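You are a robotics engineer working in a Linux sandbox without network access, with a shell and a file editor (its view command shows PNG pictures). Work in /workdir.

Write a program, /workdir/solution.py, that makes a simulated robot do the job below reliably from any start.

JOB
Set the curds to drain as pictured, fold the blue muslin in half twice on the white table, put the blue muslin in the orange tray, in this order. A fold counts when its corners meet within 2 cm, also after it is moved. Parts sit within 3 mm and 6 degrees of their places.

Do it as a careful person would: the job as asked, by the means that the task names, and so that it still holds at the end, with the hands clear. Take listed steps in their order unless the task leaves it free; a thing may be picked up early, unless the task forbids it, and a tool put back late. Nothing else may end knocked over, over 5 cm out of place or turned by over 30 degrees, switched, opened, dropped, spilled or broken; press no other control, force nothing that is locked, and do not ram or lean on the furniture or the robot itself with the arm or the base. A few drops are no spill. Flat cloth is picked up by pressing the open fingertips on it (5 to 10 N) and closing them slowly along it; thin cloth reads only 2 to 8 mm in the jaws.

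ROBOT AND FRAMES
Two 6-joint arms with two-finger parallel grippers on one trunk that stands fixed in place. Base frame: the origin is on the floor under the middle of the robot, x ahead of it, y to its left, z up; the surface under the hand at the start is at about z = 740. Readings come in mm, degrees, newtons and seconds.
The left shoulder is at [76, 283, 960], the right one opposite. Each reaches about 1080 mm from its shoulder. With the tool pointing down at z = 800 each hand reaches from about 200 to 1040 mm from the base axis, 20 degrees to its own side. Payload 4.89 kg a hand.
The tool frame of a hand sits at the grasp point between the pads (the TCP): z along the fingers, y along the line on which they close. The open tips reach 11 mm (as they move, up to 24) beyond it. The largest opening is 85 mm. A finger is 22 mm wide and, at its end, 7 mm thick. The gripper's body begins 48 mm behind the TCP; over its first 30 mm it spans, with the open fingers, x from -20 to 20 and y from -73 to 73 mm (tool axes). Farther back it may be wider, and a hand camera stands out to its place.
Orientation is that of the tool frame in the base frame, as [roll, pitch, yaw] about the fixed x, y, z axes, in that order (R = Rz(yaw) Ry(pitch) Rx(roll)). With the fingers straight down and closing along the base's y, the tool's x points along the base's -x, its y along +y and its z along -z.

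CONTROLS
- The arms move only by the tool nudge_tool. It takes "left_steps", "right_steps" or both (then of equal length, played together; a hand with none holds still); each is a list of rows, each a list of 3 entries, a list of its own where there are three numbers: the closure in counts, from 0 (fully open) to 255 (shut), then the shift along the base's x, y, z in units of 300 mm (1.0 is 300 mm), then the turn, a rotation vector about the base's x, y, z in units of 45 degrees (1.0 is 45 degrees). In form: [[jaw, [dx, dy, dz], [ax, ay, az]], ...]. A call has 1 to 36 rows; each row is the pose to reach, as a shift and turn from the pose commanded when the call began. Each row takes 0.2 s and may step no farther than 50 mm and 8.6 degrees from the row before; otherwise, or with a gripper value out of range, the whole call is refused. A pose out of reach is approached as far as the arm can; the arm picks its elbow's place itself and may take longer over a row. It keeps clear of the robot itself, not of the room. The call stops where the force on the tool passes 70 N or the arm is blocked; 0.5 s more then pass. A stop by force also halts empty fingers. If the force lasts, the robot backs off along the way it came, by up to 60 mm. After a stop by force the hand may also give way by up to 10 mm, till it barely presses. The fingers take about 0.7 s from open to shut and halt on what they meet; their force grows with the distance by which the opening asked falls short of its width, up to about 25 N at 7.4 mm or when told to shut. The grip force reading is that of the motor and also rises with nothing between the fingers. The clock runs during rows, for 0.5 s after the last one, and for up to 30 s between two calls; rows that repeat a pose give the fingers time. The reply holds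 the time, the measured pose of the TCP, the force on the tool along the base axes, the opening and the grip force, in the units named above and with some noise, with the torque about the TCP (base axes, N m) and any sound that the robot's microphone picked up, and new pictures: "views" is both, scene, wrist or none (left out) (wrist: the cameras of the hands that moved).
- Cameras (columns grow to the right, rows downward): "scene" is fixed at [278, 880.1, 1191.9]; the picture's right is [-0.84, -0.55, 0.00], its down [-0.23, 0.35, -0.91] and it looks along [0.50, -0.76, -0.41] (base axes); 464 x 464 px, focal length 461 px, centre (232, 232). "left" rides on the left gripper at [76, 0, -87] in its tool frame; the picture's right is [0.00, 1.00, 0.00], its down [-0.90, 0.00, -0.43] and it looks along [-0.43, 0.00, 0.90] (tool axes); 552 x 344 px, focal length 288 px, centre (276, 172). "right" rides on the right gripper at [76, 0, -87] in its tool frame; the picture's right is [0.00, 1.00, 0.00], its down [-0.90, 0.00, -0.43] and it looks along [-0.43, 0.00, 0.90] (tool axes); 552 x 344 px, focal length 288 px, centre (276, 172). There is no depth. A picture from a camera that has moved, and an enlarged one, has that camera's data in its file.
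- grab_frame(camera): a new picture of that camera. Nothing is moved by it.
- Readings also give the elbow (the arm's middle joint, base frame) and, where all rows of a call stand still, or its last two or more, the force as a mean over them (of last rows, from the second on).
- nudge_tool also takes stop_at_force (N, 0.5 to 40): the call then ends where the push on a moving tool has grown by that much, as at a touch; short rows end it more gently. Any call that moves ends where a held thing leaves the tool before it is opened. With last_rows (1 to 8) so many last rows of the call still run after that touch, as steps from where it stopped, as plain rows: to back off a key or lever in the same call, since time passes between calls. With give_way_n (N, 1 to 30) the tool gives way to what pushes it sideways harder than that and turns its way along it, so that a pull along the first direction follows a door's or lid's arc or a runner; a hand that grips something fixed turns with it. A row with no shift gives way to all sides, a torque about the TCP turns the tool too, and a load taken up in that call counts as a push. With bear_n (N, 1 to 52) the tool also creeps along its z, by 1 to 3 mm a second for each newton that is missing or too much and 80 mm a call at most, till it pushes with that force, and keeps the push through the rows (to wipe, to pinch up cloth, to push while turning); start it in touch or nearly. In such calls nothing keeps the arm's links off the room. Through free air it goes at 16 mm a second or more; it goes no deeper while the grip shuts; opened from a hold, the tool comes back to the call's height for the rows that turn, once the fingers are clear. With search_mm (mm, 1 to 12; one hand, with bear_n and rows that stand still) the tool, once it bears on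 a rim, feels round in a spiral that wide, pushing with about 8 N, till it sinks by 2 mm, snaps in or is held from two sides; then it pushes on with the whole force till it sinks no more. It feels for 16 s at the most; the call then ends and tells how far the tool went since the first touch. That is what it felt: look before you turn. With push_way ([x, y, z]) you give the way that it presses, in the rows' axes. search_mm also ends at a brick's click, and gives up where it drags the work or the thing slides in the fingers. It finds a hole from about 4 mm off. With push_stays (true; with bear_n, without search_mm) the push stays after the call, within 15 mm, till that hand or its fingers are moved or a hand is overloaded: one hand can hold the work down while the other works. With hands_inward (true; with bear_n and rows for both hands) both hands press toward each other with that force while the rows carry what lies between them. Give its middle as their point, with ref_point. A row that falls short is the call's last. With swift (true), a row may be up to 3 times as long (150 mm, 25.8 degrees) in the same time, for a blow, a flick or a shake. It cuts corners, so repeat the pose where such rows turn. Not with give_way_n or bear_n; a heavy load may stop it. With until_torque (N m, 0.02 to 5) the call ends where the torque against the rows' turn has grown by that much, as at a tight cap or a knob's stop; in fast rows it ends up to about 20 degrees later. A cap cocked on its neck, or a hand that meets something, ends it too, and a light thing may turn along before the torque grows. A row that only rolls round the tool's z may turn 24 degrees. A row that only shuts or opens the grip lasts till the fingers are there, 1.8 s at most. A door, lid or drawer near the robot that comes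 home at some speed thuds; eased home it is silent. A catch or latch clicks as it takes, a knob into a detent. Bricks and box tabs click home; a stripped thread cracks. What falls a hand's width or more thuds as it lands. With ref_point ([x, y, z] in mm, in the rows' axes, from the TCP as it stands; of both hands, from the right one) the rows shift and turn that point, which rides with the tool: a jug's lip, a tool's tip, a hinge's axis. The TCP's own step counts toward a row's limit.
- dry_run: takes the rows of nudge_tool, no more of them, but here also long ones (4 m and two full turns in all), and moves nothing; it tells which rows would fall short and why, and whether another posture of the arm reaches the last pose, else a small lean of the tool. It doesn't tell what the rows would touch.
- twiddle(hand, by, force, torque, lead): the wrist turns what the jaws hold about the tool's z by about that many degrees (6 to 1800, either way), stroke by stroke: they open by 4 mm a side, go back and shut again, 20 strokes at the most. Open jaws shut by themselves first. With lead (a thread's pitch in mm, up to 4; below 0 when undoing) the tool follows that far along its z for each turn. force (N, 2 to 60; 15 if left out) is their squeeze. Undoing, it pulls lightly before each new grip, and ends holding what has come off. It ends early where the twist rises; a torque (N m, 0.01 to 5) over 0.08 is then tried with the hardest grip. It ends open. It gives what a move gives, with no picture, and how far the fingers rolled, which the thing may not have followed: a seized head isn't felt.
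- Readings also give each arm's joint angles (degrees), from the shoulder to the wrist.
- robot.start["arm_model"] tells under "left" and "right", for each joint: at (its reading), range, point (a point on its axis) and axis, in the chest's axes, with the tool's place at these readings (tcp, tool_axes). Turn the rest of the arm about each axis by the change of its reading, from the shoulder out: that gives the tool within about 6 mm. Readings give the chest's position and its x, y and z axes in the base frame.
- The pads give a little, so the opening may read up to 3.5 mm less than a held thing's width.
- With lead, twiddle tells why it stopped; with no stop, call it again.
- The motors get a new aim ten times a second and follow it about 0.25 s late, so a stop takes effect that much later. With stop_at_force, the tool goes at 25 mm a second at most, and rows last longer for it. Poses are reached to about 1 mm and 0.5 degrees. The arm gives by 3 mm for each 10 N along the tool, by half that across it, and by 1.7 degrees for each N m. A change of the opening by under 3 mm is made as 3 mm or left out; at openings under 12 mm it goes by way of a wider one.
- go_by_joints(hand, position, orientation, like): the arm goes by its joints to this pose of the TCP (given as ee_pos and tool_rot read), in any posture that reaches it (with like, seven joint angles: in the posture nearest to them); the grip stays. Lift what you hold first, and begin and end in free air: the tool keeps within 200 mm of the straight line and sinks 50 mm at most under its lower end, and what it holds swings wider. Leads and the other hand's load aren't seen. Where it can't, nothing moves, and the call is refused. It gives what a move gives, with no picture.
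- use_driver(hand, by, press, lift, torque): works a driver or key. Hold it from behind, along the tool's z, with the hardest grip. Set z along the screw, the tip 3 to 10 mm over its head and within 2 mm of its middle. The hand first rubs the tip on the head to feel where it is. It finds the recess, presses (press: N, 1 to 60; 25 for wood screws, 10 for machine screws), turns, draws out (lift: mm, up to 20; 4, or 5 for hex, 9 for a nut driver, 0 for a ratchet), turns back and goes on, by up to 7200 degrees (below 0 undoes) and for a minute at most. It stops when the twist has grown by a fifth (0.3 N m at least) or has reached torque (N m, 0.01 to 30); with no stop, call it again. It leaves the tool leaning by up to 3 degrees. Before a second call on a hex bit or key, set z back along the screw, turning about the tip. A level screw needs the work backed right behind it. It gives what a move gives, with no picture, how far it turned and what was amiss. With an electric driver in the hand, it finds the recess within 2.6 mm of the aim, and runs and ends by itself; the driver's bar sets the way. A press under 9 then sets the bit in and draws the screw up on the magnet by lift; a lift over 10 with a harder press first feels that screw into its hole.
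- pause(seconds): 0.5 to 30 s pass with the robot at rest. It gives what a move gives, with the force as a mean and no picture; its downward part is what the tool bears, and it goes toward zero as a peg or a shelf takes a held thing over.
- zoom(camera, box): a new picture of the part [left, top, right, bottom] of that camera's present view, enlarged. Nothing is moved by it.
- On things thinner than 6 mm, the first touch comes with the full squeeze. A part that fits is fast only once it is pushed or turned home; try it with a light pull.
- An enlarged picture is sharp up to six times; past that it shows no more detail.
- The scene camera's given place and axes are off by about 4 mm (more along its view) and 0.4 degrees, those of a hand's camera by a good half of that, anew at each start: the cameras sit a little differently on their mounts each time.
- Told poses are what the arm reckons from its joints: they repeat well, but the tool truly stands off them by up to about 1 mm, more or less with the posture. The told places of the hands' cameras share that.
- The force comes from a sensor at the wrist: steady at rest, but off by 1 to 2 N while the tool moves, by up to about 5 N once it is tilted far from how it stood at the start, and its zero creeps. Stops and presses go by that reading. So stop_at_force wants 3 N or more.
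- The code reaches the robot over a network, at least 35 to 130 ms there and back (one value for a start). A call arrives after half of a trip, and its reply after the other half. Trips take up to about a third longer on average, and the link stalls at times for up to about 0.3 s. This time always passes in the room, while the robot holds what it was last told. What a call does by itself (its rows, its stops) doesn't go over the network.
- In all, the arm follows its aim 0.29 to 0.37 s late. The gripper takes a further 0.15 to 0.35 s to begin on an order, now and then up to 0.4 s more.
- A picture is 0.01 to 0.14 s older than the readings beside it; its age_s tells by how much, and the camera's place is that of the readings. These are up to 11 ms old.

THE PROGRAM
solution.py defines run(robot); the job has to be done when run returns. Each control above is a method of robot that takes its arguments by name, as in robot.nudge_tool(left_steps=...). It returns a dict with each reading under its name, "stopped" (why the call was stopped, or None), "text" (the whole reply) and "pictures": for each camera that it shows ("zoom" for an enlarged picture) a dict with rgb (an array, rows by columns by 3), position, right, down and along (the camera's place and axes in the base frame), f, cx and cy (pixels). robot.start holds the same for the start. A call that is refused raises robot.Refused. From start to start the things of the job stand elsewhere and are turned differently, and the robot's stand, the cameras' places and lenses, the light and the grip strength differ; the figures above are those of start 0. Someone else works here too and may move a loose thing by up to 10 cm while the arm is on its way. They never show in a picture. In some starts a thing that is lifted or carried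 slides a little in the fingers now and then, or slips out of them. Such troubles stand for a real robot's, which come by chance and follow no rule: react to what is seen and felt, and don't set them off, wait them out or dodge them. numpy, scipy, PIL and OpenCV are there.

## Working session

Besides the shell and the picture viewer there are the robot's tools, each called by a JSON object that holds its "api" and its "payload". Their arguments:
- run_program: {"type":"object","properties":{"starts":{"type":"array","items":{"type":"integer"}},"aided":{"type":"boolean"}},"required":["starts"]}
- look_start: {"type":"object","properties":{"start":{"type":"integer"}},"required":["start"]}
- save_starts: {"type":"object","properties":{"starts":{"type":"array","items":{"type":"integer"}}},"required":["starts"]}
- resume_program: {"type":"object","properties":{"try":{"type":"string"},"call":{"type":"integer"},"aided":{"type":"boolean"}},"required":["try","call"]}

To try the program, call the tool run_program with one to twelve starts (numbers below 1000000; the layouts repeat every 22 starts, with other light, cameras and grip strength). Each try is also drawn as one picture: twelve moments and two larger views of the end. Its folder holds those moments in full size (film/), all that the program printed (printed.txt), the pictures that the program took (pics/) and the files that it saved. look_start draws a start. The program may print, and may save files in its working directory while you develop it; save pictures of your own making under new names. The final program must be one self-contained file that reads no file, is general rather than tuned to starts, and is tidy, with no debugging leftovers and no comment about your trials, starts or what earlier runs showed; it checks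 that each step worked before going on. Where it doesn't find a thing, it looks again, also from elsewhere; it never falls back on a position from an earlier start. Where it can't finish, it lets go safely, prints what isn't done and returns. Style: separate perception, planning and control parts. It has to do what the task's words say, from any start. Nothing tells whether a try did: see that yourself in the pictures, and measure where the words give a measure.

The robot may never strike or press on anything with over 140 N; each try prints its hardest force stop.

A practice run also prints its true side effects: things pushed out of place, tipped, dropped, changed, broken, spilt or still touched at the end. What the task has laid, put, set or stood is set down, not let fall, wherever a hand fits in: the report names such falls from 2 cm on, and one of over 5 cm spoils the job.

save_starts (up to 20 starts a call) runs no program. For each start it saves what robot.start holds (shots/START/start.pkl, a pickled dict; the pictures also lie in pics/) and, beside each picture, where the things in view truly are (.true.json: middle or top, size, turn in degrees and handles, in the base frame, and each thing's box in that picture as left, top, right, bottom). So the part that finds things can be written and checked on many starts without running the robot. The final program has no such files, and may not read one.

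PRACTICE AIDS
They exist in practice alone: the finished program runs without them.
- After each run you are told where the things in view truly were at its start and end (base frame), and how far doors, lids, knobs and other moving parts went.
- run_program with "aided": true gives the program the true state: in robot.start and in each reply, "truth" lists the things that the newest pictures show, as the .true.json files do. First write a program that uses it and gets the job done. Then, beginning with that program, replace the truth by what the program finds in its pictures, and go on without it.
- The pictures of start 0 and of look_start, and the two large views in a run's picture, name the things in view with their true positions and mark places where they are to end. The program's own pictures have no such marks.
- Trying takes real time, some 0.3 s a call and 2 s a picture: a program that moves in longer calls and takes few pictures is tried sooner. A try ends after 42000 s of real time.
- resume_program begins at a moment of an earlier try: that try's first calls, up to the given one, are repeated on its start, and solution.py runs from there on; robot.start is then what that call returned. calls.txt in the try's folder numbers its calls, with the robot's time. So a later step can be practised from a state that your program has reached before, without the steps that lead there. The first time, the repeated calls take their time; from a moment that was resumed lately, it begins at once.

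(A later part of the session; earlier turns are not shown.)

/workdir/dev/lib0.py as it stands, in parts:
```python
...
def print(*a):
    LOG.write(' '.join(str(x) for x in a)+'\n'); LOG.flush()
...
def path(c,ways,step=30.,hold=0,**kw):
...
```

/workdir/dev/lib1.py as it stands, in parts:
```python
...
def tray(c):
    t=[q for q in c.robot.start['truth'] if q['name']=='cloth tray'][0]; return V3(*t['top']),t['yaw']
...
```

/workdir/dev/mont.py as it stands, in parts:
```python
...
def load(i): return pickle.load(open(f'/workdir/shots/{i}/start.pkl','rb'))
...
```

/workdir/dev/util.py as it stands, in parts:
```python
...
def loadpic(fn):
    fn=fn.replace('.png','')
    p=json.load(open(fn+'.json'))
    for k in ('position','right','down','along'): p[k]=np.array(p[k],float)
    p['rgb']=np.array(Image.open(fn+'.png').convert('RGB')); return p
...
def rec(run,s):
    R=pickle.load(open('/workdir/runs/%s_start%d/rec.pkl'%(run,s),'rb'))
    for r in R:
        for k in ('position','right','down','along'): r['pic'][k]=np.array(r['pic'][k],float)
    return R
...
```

```bash
mkdir -p /workdir/dev/src; cd /workdir; cat > dev/src/a_head.py <<'EOF'
"""Sets the curds to drain, folds the muslin in half twice and lays it in the tray.

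Lengths are in mm, angles in degrees, and places in the robot's base frame.
The file has four parts: perception, planning, control, and the steps of the job.
"""
import math
from collections import namedtuple

import cv2
import numpy as np
from scipy import ndimage
from scipy.optimize import least_squares
from scipy.spatial.transform import Rotation

X, Y, Z = np.eye(3)
TABLE = 740.0
COLOURS = ("green", "yellow", "red")

# A round outline: its colour, its radius, and its lower and upper end above the part's foot.
Round = namedtuple("Round", "colour radius low high")
RING = {colour: Round(colour, 33.5, 6.0, 18.0) for colour in COLOURS}
MOULD = {colour: Round(colour, 29.0, 0.0, 60.0) for colour in COLOURS}
DISC = Round("dark", 25.0, 0.0, 5.0)
BORE = Round("dark", 7.25, 19.0, 19.0)
BAR_SIZE = (212.0, 30.0, 12.0)


class Trouble(Exception):
    """A step did not work out."""


def vec(*values):
    return np.array(values, float)


def unit(v):
    return v / np.linalg.norm(v)


def turn(axis, degrees):
    return Rotation.from_rotvec(np.asarray(axis, float) * degrees, degrees=True).as_matrix()


def heading(v):
    return math.degrees(math.atan2(v[1], v[0]))


def toward(degrees):
    return turn(Z, degrees) @ X


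def level(point, z):
    return vec(point[0], point[1], z)


def apart(a, b):
    """Distance between two places as seen from above."""
    return math.hypot(a[0] - b[0], a[1] - b[1])


def circle(count):
    angles = np.linspace(0, 2 * np.pi, count, endpoint=False)
    return np.stack([np.cos(angles), np.sin(angles), 0 * angles], 1)


EOF
cat > dev/src/b_see.py <<'EOF'
# ---------------------------------------------------------------- perception

# Hue range and least saturation of each colour, after white balance.
HUES = {"red": (-14, 15, 0.33), "orange": (19, 32, 0.56), "wood": (27, 40, 0.28),
        "yellow": (40, 56, 0.53), "green": (90, 150, 0.17), "blue": (195, 226, 0.28)}


class View:
    """A picture of a hand camera with the geometry to relate it to the room."""

    def __init__(self, picture, opening, mount=np.zeros(6)):
        self.rgb = np.asarray(picture["rgb"], np.float32)
        self.told_origin = np.array(picture["position"], float)
        self.told_axes = np.array([picture[name] for name in ("right", "down", "along")], float)
        self.focal = picture["f"]
        self.centre = vec(picture["cx"], picture["cy"])
        self.opening = opening
        self.masks = {}
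        self.remount(mount)

    def remount(self, mount):
        """Applies the camera's shift (mm) and turn (degrees) on its mount."""
        self.origin = self.told_origin + mount[:3] @ self.told_axes
        self.axes = Rotation.from_rotvec(mount[3:], degrees=True).as_matrix() @ self.told_axes

    def project(self, points):
        local = (np.asarray(points) - self.origin) @ self.axes.T
        return self.centre + self.focal * local[..., :2] / np.maximum(local[..., 2:], 1.0)

    def rays(self, pixels):
        return (np.asarray(pixels) - self.centre) / self.focal @ self.axes[:2] + self.axes[2]

    def on_level(self, pixels, z):
        rays = self.rays(pixels)
        return self.origin + rays * (z - self.origin[2]) / rays[..., 2:]

    def shows(self, pixels):
        """Whether pixels lie in the picture and are not hidden by the fingers."""
        size = vec(*self.rgb.shape[1::-1])
        slope = (pixels - self.centre) / self.focal
        hidden = (slope[..., 1] > 0.07) & (np.abs(slope[..., 0]) > (self.opening / 2 - 2) / 137)
        return np.all((pixels > 2) & (pixels < size - 2), axis=-1) & ~hidden

    @staticmethod
    def sample(image, pixels):
        return ndimage.map_coordinates(image, [pixels[..., 1] - 0.5, pixels[..., 0] - 0.5], order=1, mode="nearest")

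    def mask(self, colour):
        """1 where the picture has that colour, else 0."""
        if not self.masks:
            smooth = cv2.GaussianBlur(self.rgb, (0, 0), 0.7)
            pixels = smooth[::4, ::4].reshape(-1, 3)
            grey = pixels[np.ptp(pixels, axis=1) <= 0.2 * pixels.max(1) + 1]
            grey = grey if len(grey) > 200 else np.full((1, 3), pixels.max())
            white = np.median(grey[grey.sum(1) >= np.percentile(grey.sum(1), 70)], axis=0)
            hue, saturation, value = cv2.split(cv2.cvtColor(smooth / white.astype(np.float32), cv2.COLOR_RGB2HSV))
            hue = (hue + 60) % 360 - 60
            for name, (first, last, least) in HUES.items():
                self.masks[name] = (hue > first) & (hue < last) & (saturation > least) & (value > 0.15)
            self.masks["dark"] = (value < 0.3) | ((value < 0.52) & (saturation < 0.26))
            self.masks["pale"] = (value > 0.56) & (saturation < 0.17)
        return self.masks[colour].astype(np.float32)


def outline_match(view, shape, feet, around=None):
    """How well the outline of a shape standing at each of the feet shows in a view (1 at best),
    and the share of that outline which is in sight. `around` is the colour that must surround it."""
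    spokes = circle(16)
    facing_away = (feet - view.origin) @ spokes.T + shape.radius > 0
    centres = feet[:, None] + np.where(facing_away, shape.high, shape.low)[..., None] * Z
    inner = view.project(centres + spokes * (shape.radius - 2.5))
    outer = view.project(centres + spokes * (shape.radius + (6.0 if around else 3.0)))
    seen = view.shows(inner) & view.shows(outer)
    own = view.mask(shape.colour)
    other = view.sample(view.mask(around), outer) if around else 1 - view.sample(own, outer)
    match = view.sample(own, inner) * other
    return (match * seen).sum(1) / np.maximum(seen.sum(1), 1), seen.mean(1)


def find_round(views, shape, middle, reach, step, around=None, least=0.5):
    """Feet of all shapes within `reach` of `middle`, the best match first."""
    ticks = np.arange(-reach, reach + step / 2, step)
    feet = np.stack(np.meshgrid(middle[0] + ticks, middle[1] + ticks, [middle[2]], indexing="ij"), -1).reshape(-1, 3)
    total, weight = np.zeros(len(feet)), np.zeros(len(feet))
    for view in views:
        match, share = outline_match(view, shape, feet, around)
        share = np.where(share > 0.55, share, 0.0)
        total += match * share
        weight += share
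    score = ndimage.gaussian_filter((total / np.maximum(weight, 0.8)).reshape(len(ticks), -1), 1.0 / step)
    peaks = np.flatnonzero((score == ndimage.maximum_filter(score, 5)) & (score > least))
    found = []
    for index in peaks[np.argsort(-score.flat[peaks])]:
        if all(apart(feet[index], other) > 2 * max(shape.radius, 15.0) - 8 for other, _ in found):
            found.append((feet[index], score.flat[index]))
    return found


def edge_pixels(view, points, outward, span):
    """For each point the pixel, within `span` along `outward`, where a part gives way to a paler ground."""
    offsets = np.linspace(-span, span, int(span * 16) + 1)
    pixels = view.project(points[:, None] + outward[:, None] * offsets[:, None])
    profile = view.sample(cv2.GaussianBlur(view.rgb.min(axis=2), (0, 0), 1.0), pixels)
    rise = ndimage.gaussian_filter1d(profile, 2.0, axis=1, order=1, mode="nearest")
    best = rise.argmax(1)
    rows = np.arange(len(points))
    strength = rise[rows, best]
    good = view.shows(pixels).all(1) & (best > 1) & (best < len(offsets) - 2)
    if good.any():
        good &= strength > 0.35 * np.median(strength[good])
    return pixels[rows, best][good]


def outline_pixels(view, shape, foot, span=3.0):
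    spokes = circle(120)
    facing_away = spokes @ (foot - view.origin) + shape.radius > 0
    points = foot + spokes * shape.radius + np.where(facing_away, shape.high, shape.low)[:, None] * Z
    return edge_pixels(view, points, spokes, span)


def outline_gaps(view, pixels, shape, foot, axis=Z):
    """By how much the lines of sight through the pixels miss the outline of a shape."""
    rays = view.rays(pixels)
    start = view.origin - foot
    drift = rays / (rays @ axis)[:, None] - axis
    base = start - axis * (start @ axis) - drift * (start @ axis)
    height = np.clip(-(base * drift).sum(1) / ((drift * drift).sum(1) + 1e-9), shape.low, shape.high)
    return np.linalg.norm(base + drift * height[:, None], axis=1) - shape.radius


def refine_round(view, shape, foot):
    """The foot of an upright shape to a fraction of a millimetre, or None if its outline does not fit."""
    for span in (3.5, 1.5):
        pixels = outline_pixels(view, shape, foot, span)
        if len(pixels) < 40:
            return None
        fit = least_squares(lambda q: outline_gaps(view, pixels, shape, vec(q[0], q[1], foot[2])) - q[2],
                            [foot[0], foot[1], 0.0], loss="cauchy", f_scale=0.25)
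        foot = vec(fit.x[0], fit.x[1], foot[2])
    return foot if np.sum(np.abs(fit.fun) < 0.6) >= 40 and abs(fit.x[2]) < 1.5 else None


def calibrate(sightings, rings):
    """The camera's offset on its mount and the rings' places that best agree with all sightings.
    A sighting is a view, a ring's colour and where that ring seemed to be in it."""
    edges = [(view, colour, outline_pixels(view, RING[colour], foot, 1.5)) for view, colour, foot in sightings]
    spread = vec(2.0, 2.0, 2.0, 0.2, 0.2, 0.2)

    def places(q):
        return {colour: vec(q[7 + 2 * k], q[8 + 2 * k], TABLE) for k, colour in enumerate(COLOURS)}

    def gaps(q):
        parts = [q[:6] / spread * 0.3]
        for view, colour, pixels in edges:
            view.remount(q[:6])
            parts.append(outline_gaps(view, pixels, RING[colour], places(q)[colour]) - q[6])
        return np.concatenate(parts)

    first = np.concatenate([np.zeros(7)] + [rings[colour][:2] for colour in COLOURS])
    fit = least_squares(gaps, first, loss="soft_l1", f_scale=0.3)
    return fit.x[:6], places(fit.x), fit


EOF
cat > dev/a4.py <<'EOF'
import sys; sys.path.insert(0,'/workdir/dev')
from util import *
exec(open('/workdir/dev/src/a_head.py').read()+open('/workdir/dev/src/b_see.py').read())
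np.set_printoptions(precision=2,suppress=True,linewidth=160)
M={}
for s in range(12):
    R={r['tag']:r for r in rec('017',s)}
    sight=[]; rings={}
    for tag in ('C2','C3','C1'):
        v=View(R[tag]['pic'],85)
        for k,col in enumerate(COLOURS):
            f=find_round([v],RING[col],vec(845,104,740),130,2.0)
            if not f: print('  none',s,tag,col); continue
            z=View(R[tag+'r%d'%k]['pic'],85); p=refine_round(z,RING[col],f[0][0])
            if p is None: print('  nofit',s,tag,col,f[0]); continue
            sight.append((z,col,p)); rings[col]=p
    m,P,fit=calibrate(sight,rings); M[s]=m
    print(s,m,round(fit.x[6],2),np.concatenate([P[c][:2] for c in COLOURS]),'rms',np.median(np.abs(fit.fun)).round(3), 'dev',max(apart(refine_round(z,RING[c],P[c]),P[c]) for z,c,_ in sight).__round__(2))
pickle.dump(M,open('/workdir/dev/mounts.pkl','wb'))
EOF
time python3 dev/a4.py
```

```text
0 [ 0.37 -1.79  1.48  0.32 -0.17  0.09] -0.06 [758.5  105.05 844.47 105.38 930.37 105.7 ] rms 0.067 dev 0.11
1 [ 1.4  -0.53  3.67  0.13 -0.26  0.11] -0.21 [758.6  105.23 844.38 105.09 930.11 104.95] rms 0.065 dev 0.13
2 [ 0.71 -0.03  2.98  0.    0.24 -0.17] -0.0 [758.8  105.25 845.06 104.94 931.31 104.83] rms 0.053 dev 0.09
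3 [-1.74  0.17 -1.31 -0.19  0.03 -0.04] -0.04 [759.21 104.94 845.32 104.7  931.47 104.67] rms 0.063 dev 0.13
4 [ 2.67 -2.49  2.27  0.17 -0.03  0.06] 0.03 [759.02 104.07 845.34 104.24 931.81 104.49] rms 0.058 dev 0.12
5 [-0.68 -2.78 -3.   -0.17 -0.06  0.2 ] -0.04 [759.01 105.25 845.06 105.64 931.15 106.03] rms 0.072 dev 0.14
6 [-1.81  0.6  -2.52 -0.1  -0.06  0.45] -0.05 [759.33 104.68 845.3  104.76 931.24 104.85] rms 0.05 dev 0.1
7 [-1.7  -0.77 -0.35 -0.06  0.08  0.41] -0.22 [759.71 104.43 845.27 104.76 930.97 105.21] rms 0.067 dev 0.14
8 [-1.28  2.29  6.12 -0.07  0.03 -0.05] -0.35 [759.32 105.   844.89 104.87 930.19 104.9 ] rms 0.066 dev 0.15
9 [-0.1   0.05 -6.14 -0.2  -0.11  0.26] -0.09 [758.72 105.55 844.72 105.81 930.7  106.05] rms 0.037 dev 0.08
10 [ 0.46 -1.23  2.69 -0.15  0.09 -0.2 ] 0.01 [759.   104.78 845.24 104.66 931.59 104.71] rms 0.06 dev 0.08
11 [-1.86 -1.52  7.82  0.13 -0.08  0.17] -0.43 [759.62 104.65 844.93 104.7  930.25 104.66] rms 0.057 dev 0.29
real	0m15.571s
user	0m26.789s
sys	0m0.826s
```

```bash
cd /workdir; cat > dev/a5.py <<'EOF'
import sys; sys.path.insert(0,'/workdir/dev')
from util import *
exec(open('/workdir/dev/src/a_head.py').read()+open('/workdir/dev/src/b_see.py').read())
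np.set_printoptions(precision=2,suppress=True,linewidth=180)
M=pickle.load(open('/workdir/dev/mounts.pkl','rb'))
def remount(v,q):
    v.remount(q[:6]); 
    if not hasattr(v,'f0'): v.f0=v.focal
    v.focal=v.f0*(1+q[6]/100)
def und(v,pix,k):
    s=(pix-v.centre)/v.f0; return v.centre+v.f0*s*(1+k/100*(s*s).sum(1,keepdims=True))
for mode in (0,1,2):
  E=[]
  for s in range(12):
    R={r['tag']:r for r in rec('017',s)}; edges=[]
    for tag in ('C2','C3','C1'):
        for k,col in enumerate(COLOURS):
            z=View(R[tag+'r%d'%k]['pic'],85,M[s]); p=refine_round(z,RING[col],vec(759+86*k,105,740))
            if p is not None: edges.append((z,k,outline_pixels(z,RING[col],p,1.5)))
    def gaps(q):
        parts=[q[:8]/vec(2,2,2,.2,.2,.2,[1e-3,1,1][mode],[1e-3,1e-3,3][mode])*0.3]
        for v,k,pix in edges:
            remount(v,q); parts.append(outline_gaps(v,und(v,pix,q[7]),RING['red'],vec(q[9],q[10],740)+toward(q[11])*86*(k-1))-q[8])
        return np.concatenate(parts)
    fit=least_squares(gaps,[0]*9+[845,105,0],loss='soft_l1',f_scale=.3); q=fit.x
    out=[]
    for n,sh in (('green curd mould',MOULD['green']),('yellow curd mould',MOULD['yellow']),('red curd mould',MOULD['red']),('stemmed follower',DISC),('ring weight',BORE)):
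        t=[t for t in R['S1']['truth'] if t['name']==n][0]; c=level(t['centre'],740)
        v=View(R['Z '+n]['pic'],85); remount(v,q); p=refine_round(v,sh,c)
        out.append((p-c)[:2] if p is not None else [np.nan]*2)
    E.append(np.concatenate(out))
    if mode: print(s,q,np.median(np.abs(fit.fun)).round(3))
  print('mode',mode,'mean',np.nanmean(E,0),'sd',np.nanstd(E,0),np.isnan(E).sum())
EOF
time python3 dev/a5.py
```

```text
mode 0 mean [ 0.04 -0.09 -0.01  0.06 -0.02  0.09  0.29 -0.24  0.    0.12] sd [0.47 0.67 0.43 0.57 0.5  0.62 0.36 0.52 0.62 0.58] 0
0 [  0.35  -1.55   1.94   0.28  -0.18   0.09  -0.27  -0.    -0.03 844.45 105.38   0.21] 0.068
1 [  1.38   0.02   4.6    0.03  -0.28   0.14  -0.67  -0.    -0.09 844.37 105.14  -0.06] 0.07
2 [  0.74  -0.7    2.14   0.13   0.24  -0.16   0.63  -0.    -0.09 845.05 105.03  -0.12] 0.054
3 [ -1.77  -0.09  -1.53  -0.15   0.02  -0.03   0.24  -0.    -0.09 845.32 104.77  -0.08] 0.05
4 [  2.64  -3.6    0.65   0.38  -0.04   0.05   1.12  -0.    -0.11 845.37 104.26   0.13] 0.073
5 [ -0.66  -2.99  -3.24  -0.13  -0.05   0.2    0.18  -0.    -0.07 845.07 105.64   0.26] 0.073
6 [ -1.83   0.85  -1.76  -0.16  -0.07   0.47  -0.36  -0.    -0.04 845.29 104.76   0.08] 0.061
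7 [ -1.74   0.17   0.67  -0.23   0.07   0.4   -0.84  -0.    -0.07 845.33 104.81   0.25] 0.069
8 [ -1.34   3.72   8.2   -0.34   0.01  -0.03  -1.5   -0.    -0.11 844.82 104.97  -0.01] 0.086
9 [ -0.04   0.18  -5.87  -0.22  -0.1    0.25  -0.12  -0.    -0.09 844.72 105.78   0.15] 0.039
10 [  0.43  -2.02   1.49   0.     0.08  -0.21   0.82  -0.    -0.09 845.26 104.74  -0.03] 0.061
11 [ -2.07  -0.22   8.47  -0.1   -0.1    0.1   -1.01  -0.    -0.13 844.95 104.71  -0.09] 0.06
mode 1 mean [ 0.04 -0.11  0.01  0.05 -0.01  0.09  0.29 -0.24  0.02  0.11] sd [0.47 0.68 0.45 0.58 0.5  0.62 0.35 0.52 0.62 0.57] 0
0 [  0.36  -1.57   1.29   0.28  -0.18   0.09  -0.07  -0.31  -0.04 844.45 105.38   0.21] 0.07
1 [  1.4    0.01   4.11   0.03  -0.27   0.15  -0.52  -0.23  -0.09 844.37 105.14  -0.06] 0.067
2 [  0.75  -0.73   1.41   0.14   0.24  -0.16   0.86  -0.35  -0.1  845.05 105.02  -0.12] 0.055
3 [ -1.78  -0.11  -2.22  -0.14   0.02  -0.03   0.45  -0.34  -0.1  845.32 104.77  -0.08] 0.049
4 [  2.68  -3.64  -0.54   0.39  -0.03   0.06   1.48  -0.6   -0.12 845.37 104.26   0.15] 0.072
5 [ -0.65  -3.01  -3.94  -0.12  -0.05   0.21   0.39  -0.36  -0.08 845.07 105.64   0.26] 0.071
6 [ -1.83   0.85  -1.88  -0.16  -0.07   0.47  -0.32  -0.05  -0.04 845.29 104.76   0.08] 0.061
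7 [ -1.75   0.17   0.37  -0.23   0.07   0.4   -0.75  -0.16  -0.07 845.33 104.81   0.25] 0.068
8 [ -1.35   3.71   7.93  -0.34   0.01  -0.03  -1.42  -0.12  -0.11 844.82 104.96  -0.01] 0.087
9 [ -0.04   0.17  -6.14  -0.22  -0.1    0.25  -0.04  -0.13  -0.09 844.72 105.78   0.15] 0.04
10 [  0.46  -2.05   0.53   0.01   0.09  -0.21   1.12  -0.48  -0.1  845.26 104.74  -0.02] 0.06
11 [ -2.07  -0.23   8.28  -0.1   -0.11   0.1   -0.96  -0.09  -0.13 844.95 104.71  -0.09] 0.06
mode 2 mean [ 0.01 -0.09 -0.03  0.06 -0.04  0.1   0.25 -0.23 -0.02  0.12] sd [0.47 0.66 0.46 0.57 0.51 0.62 0.35 0.52 0.63 0.57] 0
real	0m20.851s
user	0m28.086s
sys	0m0.220s
```

```bash
cd /workdir; python3 - <<'EOF'
import re
p='/workdir/dev/src/b_see.py'; s=open(p).read()
s=s.replace("mount=np.zeros(6)","mount=np.zeros(7)").replace('self.focal = picture["f"]','self.told_focal = picture["f"]')
s=s.replace('''        """Applies the camera's shift (mm) and turn (degrees) on its mount."""''','''        """Applies the camera's shift (mm) and turn (degrees) on its mount and its lens's error (percent)."""''')
s=s.replace("mount[3:], degrees=True).as_matrix() @ self.told_axes","mount[3:6], degrees=True).as_matrix() @ self.told_axes\n        self.focal = self.told_focal * (1 + mount[6] / 100)")
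s=s.replace('''            self.masks["dark"] = (value < 0.3) | ((value < 0.52) & (saturation < 0.26))''','''            self.masks["shade"] = value < 0.58
            self.masks["dark"] = (value < 0.52) & (saturation < 0.26) | (value < 0.15)''')
i=s.index("def calibrate")
s=s[:i]+'''def calibrate(sightings):
    """The camera's mount errors and the rings' places that best agree with all sightings.
    A sighting is a view, a ring's colour and where that ring seemed to be in it."""
    edges = [(view, colour, outline_pixels(view, RING[colour], foot, 1.5)) for view, colour, foot in sightings]
    seen = {colour: foot for _, colour, foot in sightings}
    spread = vec(2.5, 2.5, 4.0, 0.2, 0.2, 0.2, 1.0)
    order = sorted(COLOURS, key=lambda colour: seen[colour][0])

    def places(q):
        return {colour: vec(q[7], q[8], TABLE) + toward(q[9]) * PITCH * (k - 1) for k, colour in enumerate(order)}

    def gaps(q):
        parts = [0.3 * q[:7] / spread]
        for view, colour, pixels in edges:
            view.remount(q[:7])
            parts.append(outline_gaps(view, pixels, RING[colour], places(q)[colour]) - q[10])
        return np.concatenate(parts)

    first = [0] * 7 + list(seen[order[1]][:2]) + [heading(seen[order[2]] - seen[order[0]]), 0]
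    fit = least_squares(gaps, first, loss="soft_l1", f_scale=0.3)
    if np.median(np.abs(fit.fun)) > 0.4:
        raise Trouble("the rings on the plate could not be measured")
    return fit.x[:7], places(fit.x)


'''
open(p,'w').write(s)
p='/workdir/dev/src/a_head.py'; s=open(p).read()
s=s.replace('BORE = Round("dark", 7.25, 19.0, 19.0)','BORE = Round("shade", 7.25, 19.0, 19.0)\nBAR_HOLE = Round("shade", 7.5, 12.0, 12.0)\nPITCH = 86.0')
open(p,'w').write(s)
EOF
cat > dev/a6.py <<'EOF'
import sys; sys.path.insert(0,'/workdir/dev')
from util import *
exec(open('/workdir/dev/src/a_head.py').read()+open('/workdir/dev/src/b_see.py').read())
np.set_printoptions(precision=2,suppress=True,linewidth=180)
M={}
for s in range(12):
    R={r['tag']:r for r in rec('017',s)}; sight=[]
    for tag in ('C2','C3','C1'):
        for k,col in enumerate(COLOURS):
            z=View(R[tag+'r%d'%k]['pic'],85); p=refine_round(z,RING[col],find_round([z],RING[col],vec(759+86*k,105,740),15,1.5)[0][0]); sight.append((z,col,p))
    M[s],P=calibrate(sight)
    V=[View(R[t]['pic'],85,M[s]) for t in ('S1','S2','S3')]; T=R['S1']['truth']; line=''
    for n,sh,ar in (('green curd mould',MOULD['green'],None),('yellow curd mould',MOULD['yellow'],None),('red curd mould',MOULD['red'],None),('stemmed follower',DISC,None),('ring weight',BORE,'pale'),('pressing bar',BAR_HOLE,'wood')):
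        tr=[level(t['centre'],740) for t in T if t['name']==n]
        if 'bar' in n: y=[t['yaw'] for t in T if t['name']==n][0]; tr=[tr[0]+toward(y)*86*k for k in (-1,0,1)]
        f=find_round(V,sh,vec(830,250,740),280,2.5,ar,0.25)
        good=[sc for p,sc in f if min(apart(p,t) for t in tr)<5]; bad=[(sc,p) for p,sc in f if min(apart(p,t) for t in tr)>=5]
        line+=' | %s %d %.2f %s'%(n[:3],len(good),min(good or [0]),'%.2f(%d,%d)'%(bad[0][0],*bad[0][1][:2]) if bad else '-')
    print(s,line)
pickle.dump(M,open('/workdir/dev/mounts.pkl','wb'))
EOF
time python3 dev/a6.py
```

```text
0  | gre 1 0.86 0.31(760,105) | yel 1 0.67 0.30(1085,190) | red 1 0.90 0.35(1097,137) | ste 3 0.88 - | rin 3 0.94 0.67(922,145) | pre 3 0.93 0.53(1102,147)
1  | gre 1 0.86 - | yel 1 0.55 - | red 1 0.80 - | ste 3 0.84 0.30(575,132) | rin 3 0.89 0.63(582,107) | pre 3 0.95 0.31(677,277)
2  | gre 1 0.84 0.32(757,105) | yel 1 0.59 - | red 1 0.70 - | ste 3 0.86 0.36(577,125) | rin 3 0.89 0.62(1095,180) | pre 3 0.88 0.45(1105,130)
3  | gre 1 0.78 - | yel 1 0.56 - | red 1 0.80 - | ste 3 0.83 0.26(577,375) | rin 3 0.85 0.58(922,145) | pre 3 0.93 0.37(707,202)
4  | gre 1 0.83 0.33(850,530) | yel 1 0.62 0.30(1090,145) | red 1 0.83 - | ste 3 0.82 0.47(577,117) | rin 3 0.87 0.60(1102,180) | pre 3 0.95 0.41(1087,140)
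5  | gre 1 0.80 0.30(1100,197) | yel 1 0.64 - | red 1 0.82 - | ste 3 0.86 0.42(577,125) | rin 3 0.86 0.66(1092,117) | pre 3 0.95 0.35(1110,155)
6  | gre 1 0.83 0.35(1095,260) | yel 1 0.56 - | red 1 0.83 - | ste 3 0.79 0.34(577,127) | rin 3 0.90 0.63(927,145) | pre 3 0.94 0.32(1107,215)
7  | gre 1 0.91 0.32(762,105) | yel 1 0.57 - | red 1 0.84 - | ste 3 0.79 0.35(580,130) | rin 3 0.82 0.53(865,360) | pre 3 0.91 0.36(627,37)
8  | gre 1 0.92 - | yel 1 0.56 - | red 1 0.87 - | ste 3 0.77 0.35(575,122) | rin 3 0.79 0.56(912,402) | pre 3 0.84 -
9  | gre 1 0.86 0.33(760,105) | yel 1 0.58 - | red 1 0.80 - | ste 3 0.82 0.33(575,370) | rin 3 0.86 0.60(922,145) | pre 3 0.90 0.39(635,32)
10  | gre 1 0.83 0.31(1077,242) | yel 1 0.67 0.30(1095,190) | red 1 0.81 - | ste 3 0.86 0.47(577,120) | rin 3 0.86 0.71(922,145) | pre 3 0.86 0.40(1110,147)
11  | gre 1 0.73 - | yel 1 0.50 - | red 1 0.78 - | ste 3 0.74 0.31(575,132) | rin 3 0.79 0.55(1095,210) | pre 3 0.85 -
real	0m58.155s
user	1m15.841s
sys	0m5.173s
```

```bash
cd /workdir; python3 - <<'EOF'
p='/workdir/dev/src/b_see.py'; s=open(p).read()
s=s.replace('"yellow": (40, 56, 0.53)','"yellow": (40, 56, 0.33)')
s=s.replace('''            self.masks["shade"] = value < 0.58''','''            self.masks["shade"] = value < 0.58
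            self.masks["black"] = value < 0.45''')
s=s.replace('''def outline_match(view, shape, feet, around=None):''','''def outline_match(view, shape, feet):''')
s=s.replace(''' which is in sight. `around` is the colour that must surround it."""''',''' which is in sight."""''')
s=s.replace('''    outer = view.project(centres + spokes * (shape.radius + (6.0 if around else 3.0)))
    seen = view.shows(inner) & view.shows(outer)
    own = view.mask(shape.colour)
    other = view.sample(view.mask(around), outer) if around else 1 - view.sample(own, outer)
    match = view.sample(own, inner) * other
''','''    outer = view.project(centres + spokes * (shape.radius + (5.0 if shape.within else 3.0)))
    seen = view.shows(inner) & view.shows(outer)
    own = view.mask(shape.colour)
    other = view.sample(view.mask(shape.within), outer) if shape.within else 1 - view.sample(own, outer)
    match = view.sample(own, inner) * other
    if shape.within == "pale":
        match *= view.sample(view.mask("pale"), view.project(centres + spokes * (WEIGHT_RADIUS - 4.0)))
''')
s=s.replace("step, around=None, least=0.5)","step, least=0.6)").replace("outline_match(view, shape, feet, around)","outline_match(view, shape, feet)")
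s=s.replace('''    total, weight = np.zeros(len(feet)), np.zeros(len(feet))
    for view in views:
        match, share = outline_match(view, shape, feet)
        share = np.where(share > 0.55, share, 0.0)
        total += match * share
        weight += share
''','''    total, weight = np.zeros(len(feet)), np.zeros(len(feet))
    rim = feet[:, None] + circle(4) * (shape.radius - 2.5) + Z * shape.high
    hopeful = np.any([view.sample(view.mask(shape.colour), view.project(rim)).sum(1) > 1.5 for view in views], axis=0)
    for view in views:
        match, share = outline_match(view, shape, feet[hopeful])
        share = np.where(share > 0.55, share, 0.0)
        total[hopeful] += match * share
        weight[hopeful] += share
''')
s+='''def find_bars(views, middle, reach, step):
    """Bars near `middle`, each known by its three holes in a row."""
    holes = [foot for foot, _ in find_round(views, BAR_HOLE, middle, reach, step)]
    bars = []
    for centre in holes:
        ends = [hole for hole in holes if abs(apart(hole, centre) - PITCH) < 7]
        if len(ends) == 2 and abs(apart(*ends) - 2 * PITCH) < 8:
            bars.append(Part("bar", centre, heading(ends[1] - ends[0])))
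    return bars


def find_parts(views, kind, middle, reach, step=2.5):
    """Parts of one kind that stand within `reach` of `middle`, on the level of `middle`."""
    if kind == "bar":
        return find_bars(views, middle, reach + PITCH, step)
    return [Part(kind, foot, 0.0) for foot, _ in find_round(views, KINDS[kind].outline, middle, reach, step)]


'''
open(p,'w').write(s)
p='/workdir/dev/src/a_head.py'; s=open(p).read()
i=s.index("# A round outline"); j=s.index("class Trouble")
s=s[:i]+'''# A round outline: its colour, its radius, its lower and upper end above the part's foot,
# and for a hole the colour that lies around it.
Round = namedtuple("Round", "colour radius low high within", defaults=(None,))
RING = {colour: Round(colour, 33.5, 6.0, 18.0) for colour in COLOURS}
BAR_HOLE = Round("shade", 7.5, 12.0, 12.0, "wood")
WEIGHT_RADIUS = 21.0
PITCH = 86.0

# A kind of part: the outline it is known by, its width in the jaws, the heights above its foot of the
# fingertips and of the pads' middle, and the heights of its foot where it enters its place and where it rests.
Kind = namedtuple("Kind", "outline width tips pads entry seat")
KINDS = {
    **{colour + " mould": Kind(Round(colour, 29.0, 0.0, 60.0), 58.0, 30.0, 46.0, 758.0, 746.0) for colour in COLOURS},
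    "follower": Kind(Round("dark", 25.0, 0.0, 5.0), 13.0, 30.0, 46.0, 806.0, 791.0),
    "bar": Kind(BAR_HOLE, 30.0, 2.5, 7.0, 851.0, 811.0),
    "weight": Kind(Round("black", 7.25, 19.0, 19.0, "pale"), 42.0, 3.0, 13.0, 851.0, 823.0),
}
Part = namedtuple("Part", "kind foot direction")


'''+s[j:]
open(p,'w').write(s)
EOF
cat > dev/a6.py <<'EOF'
import sys; sys.path.insert(0,'/workdir/dev')
from util import *
exec(open('/workdir/dev/src/a_head.py').read()+open('/workdir/dev/src/b_see.py').read())
np.set_printoptions(precision=2,suppress=True,linewidth=180)
M=pickle.load(open('/workdir/dev/mounts.pkl','rb'))
NM={'green curd mould':'green mould','yellow curd mould':'yellow mould','red curd mould':'red mould','stemmed follower':'follower','ring weight':'weight','pressing bar':'bar'}
for mode in (0,1):
  for s in range(12):
    R={r['tag']:r for r in rec('017',s)}
    V=[View(R[t]['pic'],85,M[s]) for t in ('S1','S2','S3')]; T=R['S1']['truth']; line=''
    for n,k in NM.items():
        tr=[level(t['centre'],740) for t in T if t['name']==n]
        if 'bar' in n: y=[t['yaw'] for t in T if t['name']==n][0]; tr=[tr[0]+toward(y)*86*k for k in (0,-1,1)]
        if mode: V=[View(R['H '+n]['pic'],85,M[s])]
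        f=find_round(V,KINDS[k].outline,vec(830,250,740) if not mode else tr[0],[280,130][mode],2.5,0.25)
        good=[sc for p,sc in f if min(apart(p,t) for t in tr)<5]; bad=[(sc,p) for p,sc in f if min(apart(p,t) for t in tr)>=5]
        line+=' | %s %d %.2f %s'%(n[:3],len(good),min(good or [0]),'%.2f(%d,%d)'%(bad[0][0],*bad[0][1][:2]) if bad else '-')
    print(s,line)
EOF
time python3 dev/a6.py
```

```text
0  | gre 1 0.86 0.26(762,130) | yel 1 0.96 0.26(837,130) | red 1 0.89 - | ste 3 0.88 - | rin 3 0.89 0.49(897,347) | pre 3 0.96 0.53(1102,147)
1  | gre 1 0.86 - | yel 1 0.87 - | red 1 0.80 - | ste 3 0.84 0.30(575,132) | rin 3 0.81 0.37(747,85) | pre 3 0.95 -
2  | gre 1 0.84 - | yel 1 0.94 0.26(837,147) | red 1 0.65 - | ste 3 0.86 0.36(577,125) | rin 3 0.75 0.38(927,297) | pre 3 0.93 0.47(1105,130)
3  | gre 1 0.78 - | yel 1 0.91 - | red 1 0.80 - | ste 3 0.83 0.26(577,375) | rin 3 0.74 0.40(757,82) | pre 3 0.95 0.35(710,187)
4  | gre 1 0.83 0.33(850,530) | yel 1 0.91 - | red 1 0.83 - | ste 3 0.82 0.47(577,117) | rin 3 0.74 0.39(737,330) | pre 3 0.95 0.42(1087,142)
5  | gre 1 0.80 0.25(762,127) | yel 1 0.94 0.25(837,130) | red 1 0.82 - | ste 3 0.86 0.42(577,125) | rin 3 0.80 0.42(745,87) | pre 3 0.96 0.35(1110,155)
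6  | gre 1 0.83 - | yel 1 0.96 - | red 1 0.83 - | ste 3 0.79 0.34(577,127) | rin 3 0.87 0.50(1067,105) | pre 3 0.95 0.33(1107,222)
7  | gre 1 0.91 0.26(762,127) | yel 1 0.88 0.27(837,130) | red 1 0.78 - | ste 3 0.79 0.35(580,130) | rin 3 0.75 0.38(1035,342) | pre 3 0.93 0.36(627,37)
8  | gre 1 0.92 - | yel 1 0.88 - | red 1 0.87 - | ste 3 0.77 0.35(575,122) | rin 3 0.74 0.39(1110,202) | pre 3 0.85 -
9  | gre 1 0.86 0.33(760,105) | yel 1 0.89 0.29(842,105) | red 1 0.74 - | ste 3 0.82 0.33(575,370) | rin 3 0.76 0.37(910,517) | pre 3 0.91 0.37(635,32)
10  | gre 1 0.83 0.28(835,522) | yel 1 0.96 0.28(1095,190) | red 1 0.81 - | ste 3 0.86 0.47(577,120) | rin 3 0.72 0.43(745,87) | pre 3 0.86 0.44(1095,205)
11  | gre 1 0.73 - | yel 1 0.84 - | red 1 0.78 - | ste 3 0.74 0.31(575,132) | rin 3 0.61 0.38(1100,197) | pre 3 0.86 -
0  | gre 1 0.89 - | yel 1 0.96 0.26(1024,191) | red 1 0.93 - | ste 3 0.85 - | rin 2 0.94 0.61(809,298) | pre 3 0.97 -
1  | gre 1 0.95 - | yel 1 0.96 - | red 1 0.93 0.49(873,127) | ste 2 0.83 0.30(830,248) | rin 2 0.93 0.61(806,255) | pre 3 0.85 -
2  | gre 1 0.95 - | yel 1 0.94 0.27(1044,140) | red 1 0.95 - | ste 2 0.85 - | rin 2 0.93 0.61(866,288) | pre 3 0.84 -
3  | gre 1 0.91 - | yel 1 0.95 - | red 1 0.92 0.50(874,127) | ste 2 0.85 - | rin 2 0.93 0.78(766,257) | pre 3 0.98 0.37(757,140)
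4  | gre 1 0.89 - | yel 1 0.96 - | red 1 0.89 0.44(875,126) | ste 2 0.85 - | rin 3 0.83 0.38(798,528) | pre 3 0.98 -
5  | gre 1 0.95 - | yel 1 0.96 - | red 1 0.94 0.45(873,129) | ste 2 0.85 - | rin 2 0.94 0.44(772,333) | pre 3 0.98 -
6  | gre 1 0.81 - | yel 1 0.97 - | red 1 0.95 0.48(876,127) | ste 2 0.85 - | rin 2 0.97 0.61(900,329) | pre 3 0.99 -
7  | gre 1 0.95 - | yel 1 0.96 - | red 1 0.95 - | ste 2 0.85 - | rin 2 0.96 0.61(874,321) | pre 3 0.98 -
8  | gre 1 0.90 - | yel 1 0.96 - | red 1 0.88 0.43(872,128) | ste 2 0.85 0.34(833,224) | rin 2 0.94 0.57(783,287) | pre 3 0.87 -
9  | gre 1 0.96 - | yel 1 0.96 - | red 1 0.96 - | ste 2 0.85 - | rin 3 0.36 0.52(938,316) | pre 3 0.97 -
10  | gre 1 0.95 - | yel 1 0.97 - | red 1 0.93 0.42(872,130) | ste 2 0.86 0.39(846,198) | rin 3 0.92 0.41(790,319) | pre 3 0.91 -
11  | gre 1 0.94 - | yel 1 0.96 - | red 1 0.94 0.38(872,130) | ste 2 0.84 - | rin 3 0.81 0.52(935,336) | pre 3 0.92 -
real	0m15.201s
user	0m23.094s
sys	0m0.930s
```

```bash
cd /workdir; python3 - <<'EOF'
p='/workdir/dev/src/b_see.py'; s=open(p).read()
i=s.index("    inner = view.project(centres + spokes * (shape.radius - 2.5))"); j=s.index("def find_round")
s=s[:i]+'''
    def at(radius):
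        return view.project(centres + spokes * radius)

    own = view.mask(shape.colour)
    seen = view.shows(at(shape.radius - 2.5)) & view.shows(at(shape.radius + 3.0))
    if shape.within:
        around = np.minimum(*(view.sample(view.mask(shape.within), at(shape.radius + gap)) for gap in (4.0, 5.5)))
        unbroken = np.sort(np.where(seen, around, 1.0), axis=1)[:, :4].mean(1, keepdims=True)
        match = view.sample(own, at(shape.radius - 3.5)) * unbroken
    else:
        match = view.sample(own, at(shape.radius - 2.5)) * (1 - view.sample(own, at(shape.radius + 3.0)))
    return (match * seen).sum(1) / np.maximum(seen.sum(1), 1), seen.mean(1)


'''+s[j:]
open(p,'w').write(s)
EOF
sed -i '/^WEIGHT_RADIUS/d' dev/src/a_head.py; python3 dev/a6.py | cut -d'|' -f1,6,7
```

```text
0  | rin 3 0.96 - | pre 3 0.97 -
1  | rin 3 0.94 - | pre 3 0.98 -
2  | rin 3 0.95 0.30(1092,100) | pre 3 0.96 -
3  | rin 3 0.89 - | pre 3 0.96 -
4  | rin 3 0.93 0.27(1105,185) | pre 3 0.98 -
5  | rin 3 0.92 - | pre 3 0.97 -
6  | rin 3 0.95 0.38(1067,107) | pre 3 0.95 -
7  | rin 3 0.87 - | pre 3 0.97 -
8  | rin 3 0.86 - | pre 3 0.91 -
9  | rin 3 0.92 - | pre 3 0.95 -
10  | rin 3 0.92 - | pre 3 0.97 -
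11  | rin 3 0.79 - | pre 3 0.92 -
0  | rin 2 0.98 - | pre 3 0.97 -
1  | rin 2 0.98 - | pre 3 0.94 -
2  | rin 2 0.98 - | pre 3 0.93 -
3  | rin 2 0.98 - | pre 3 0.96 -
4  | rin 3 0.97 - | pre 3 0.97 -
5  | rin 2 0.98 - | pre 3 0.96 -
6  | rin 2 0.98 0.25(913,292) | pre 3 0.94 -
7  | rin 2 0.98 - | pre 3 0.96 -
8  | rin 2 0.97 - | pre 3 0.94 -
9  | rin 3 0.65 - | pre 3 0.96 -
10  | rin 3 0.98 - | pre 3 0.96 -
11  | rin 3 0.96 0.26(953,328) | pre 3 0.94 -
```

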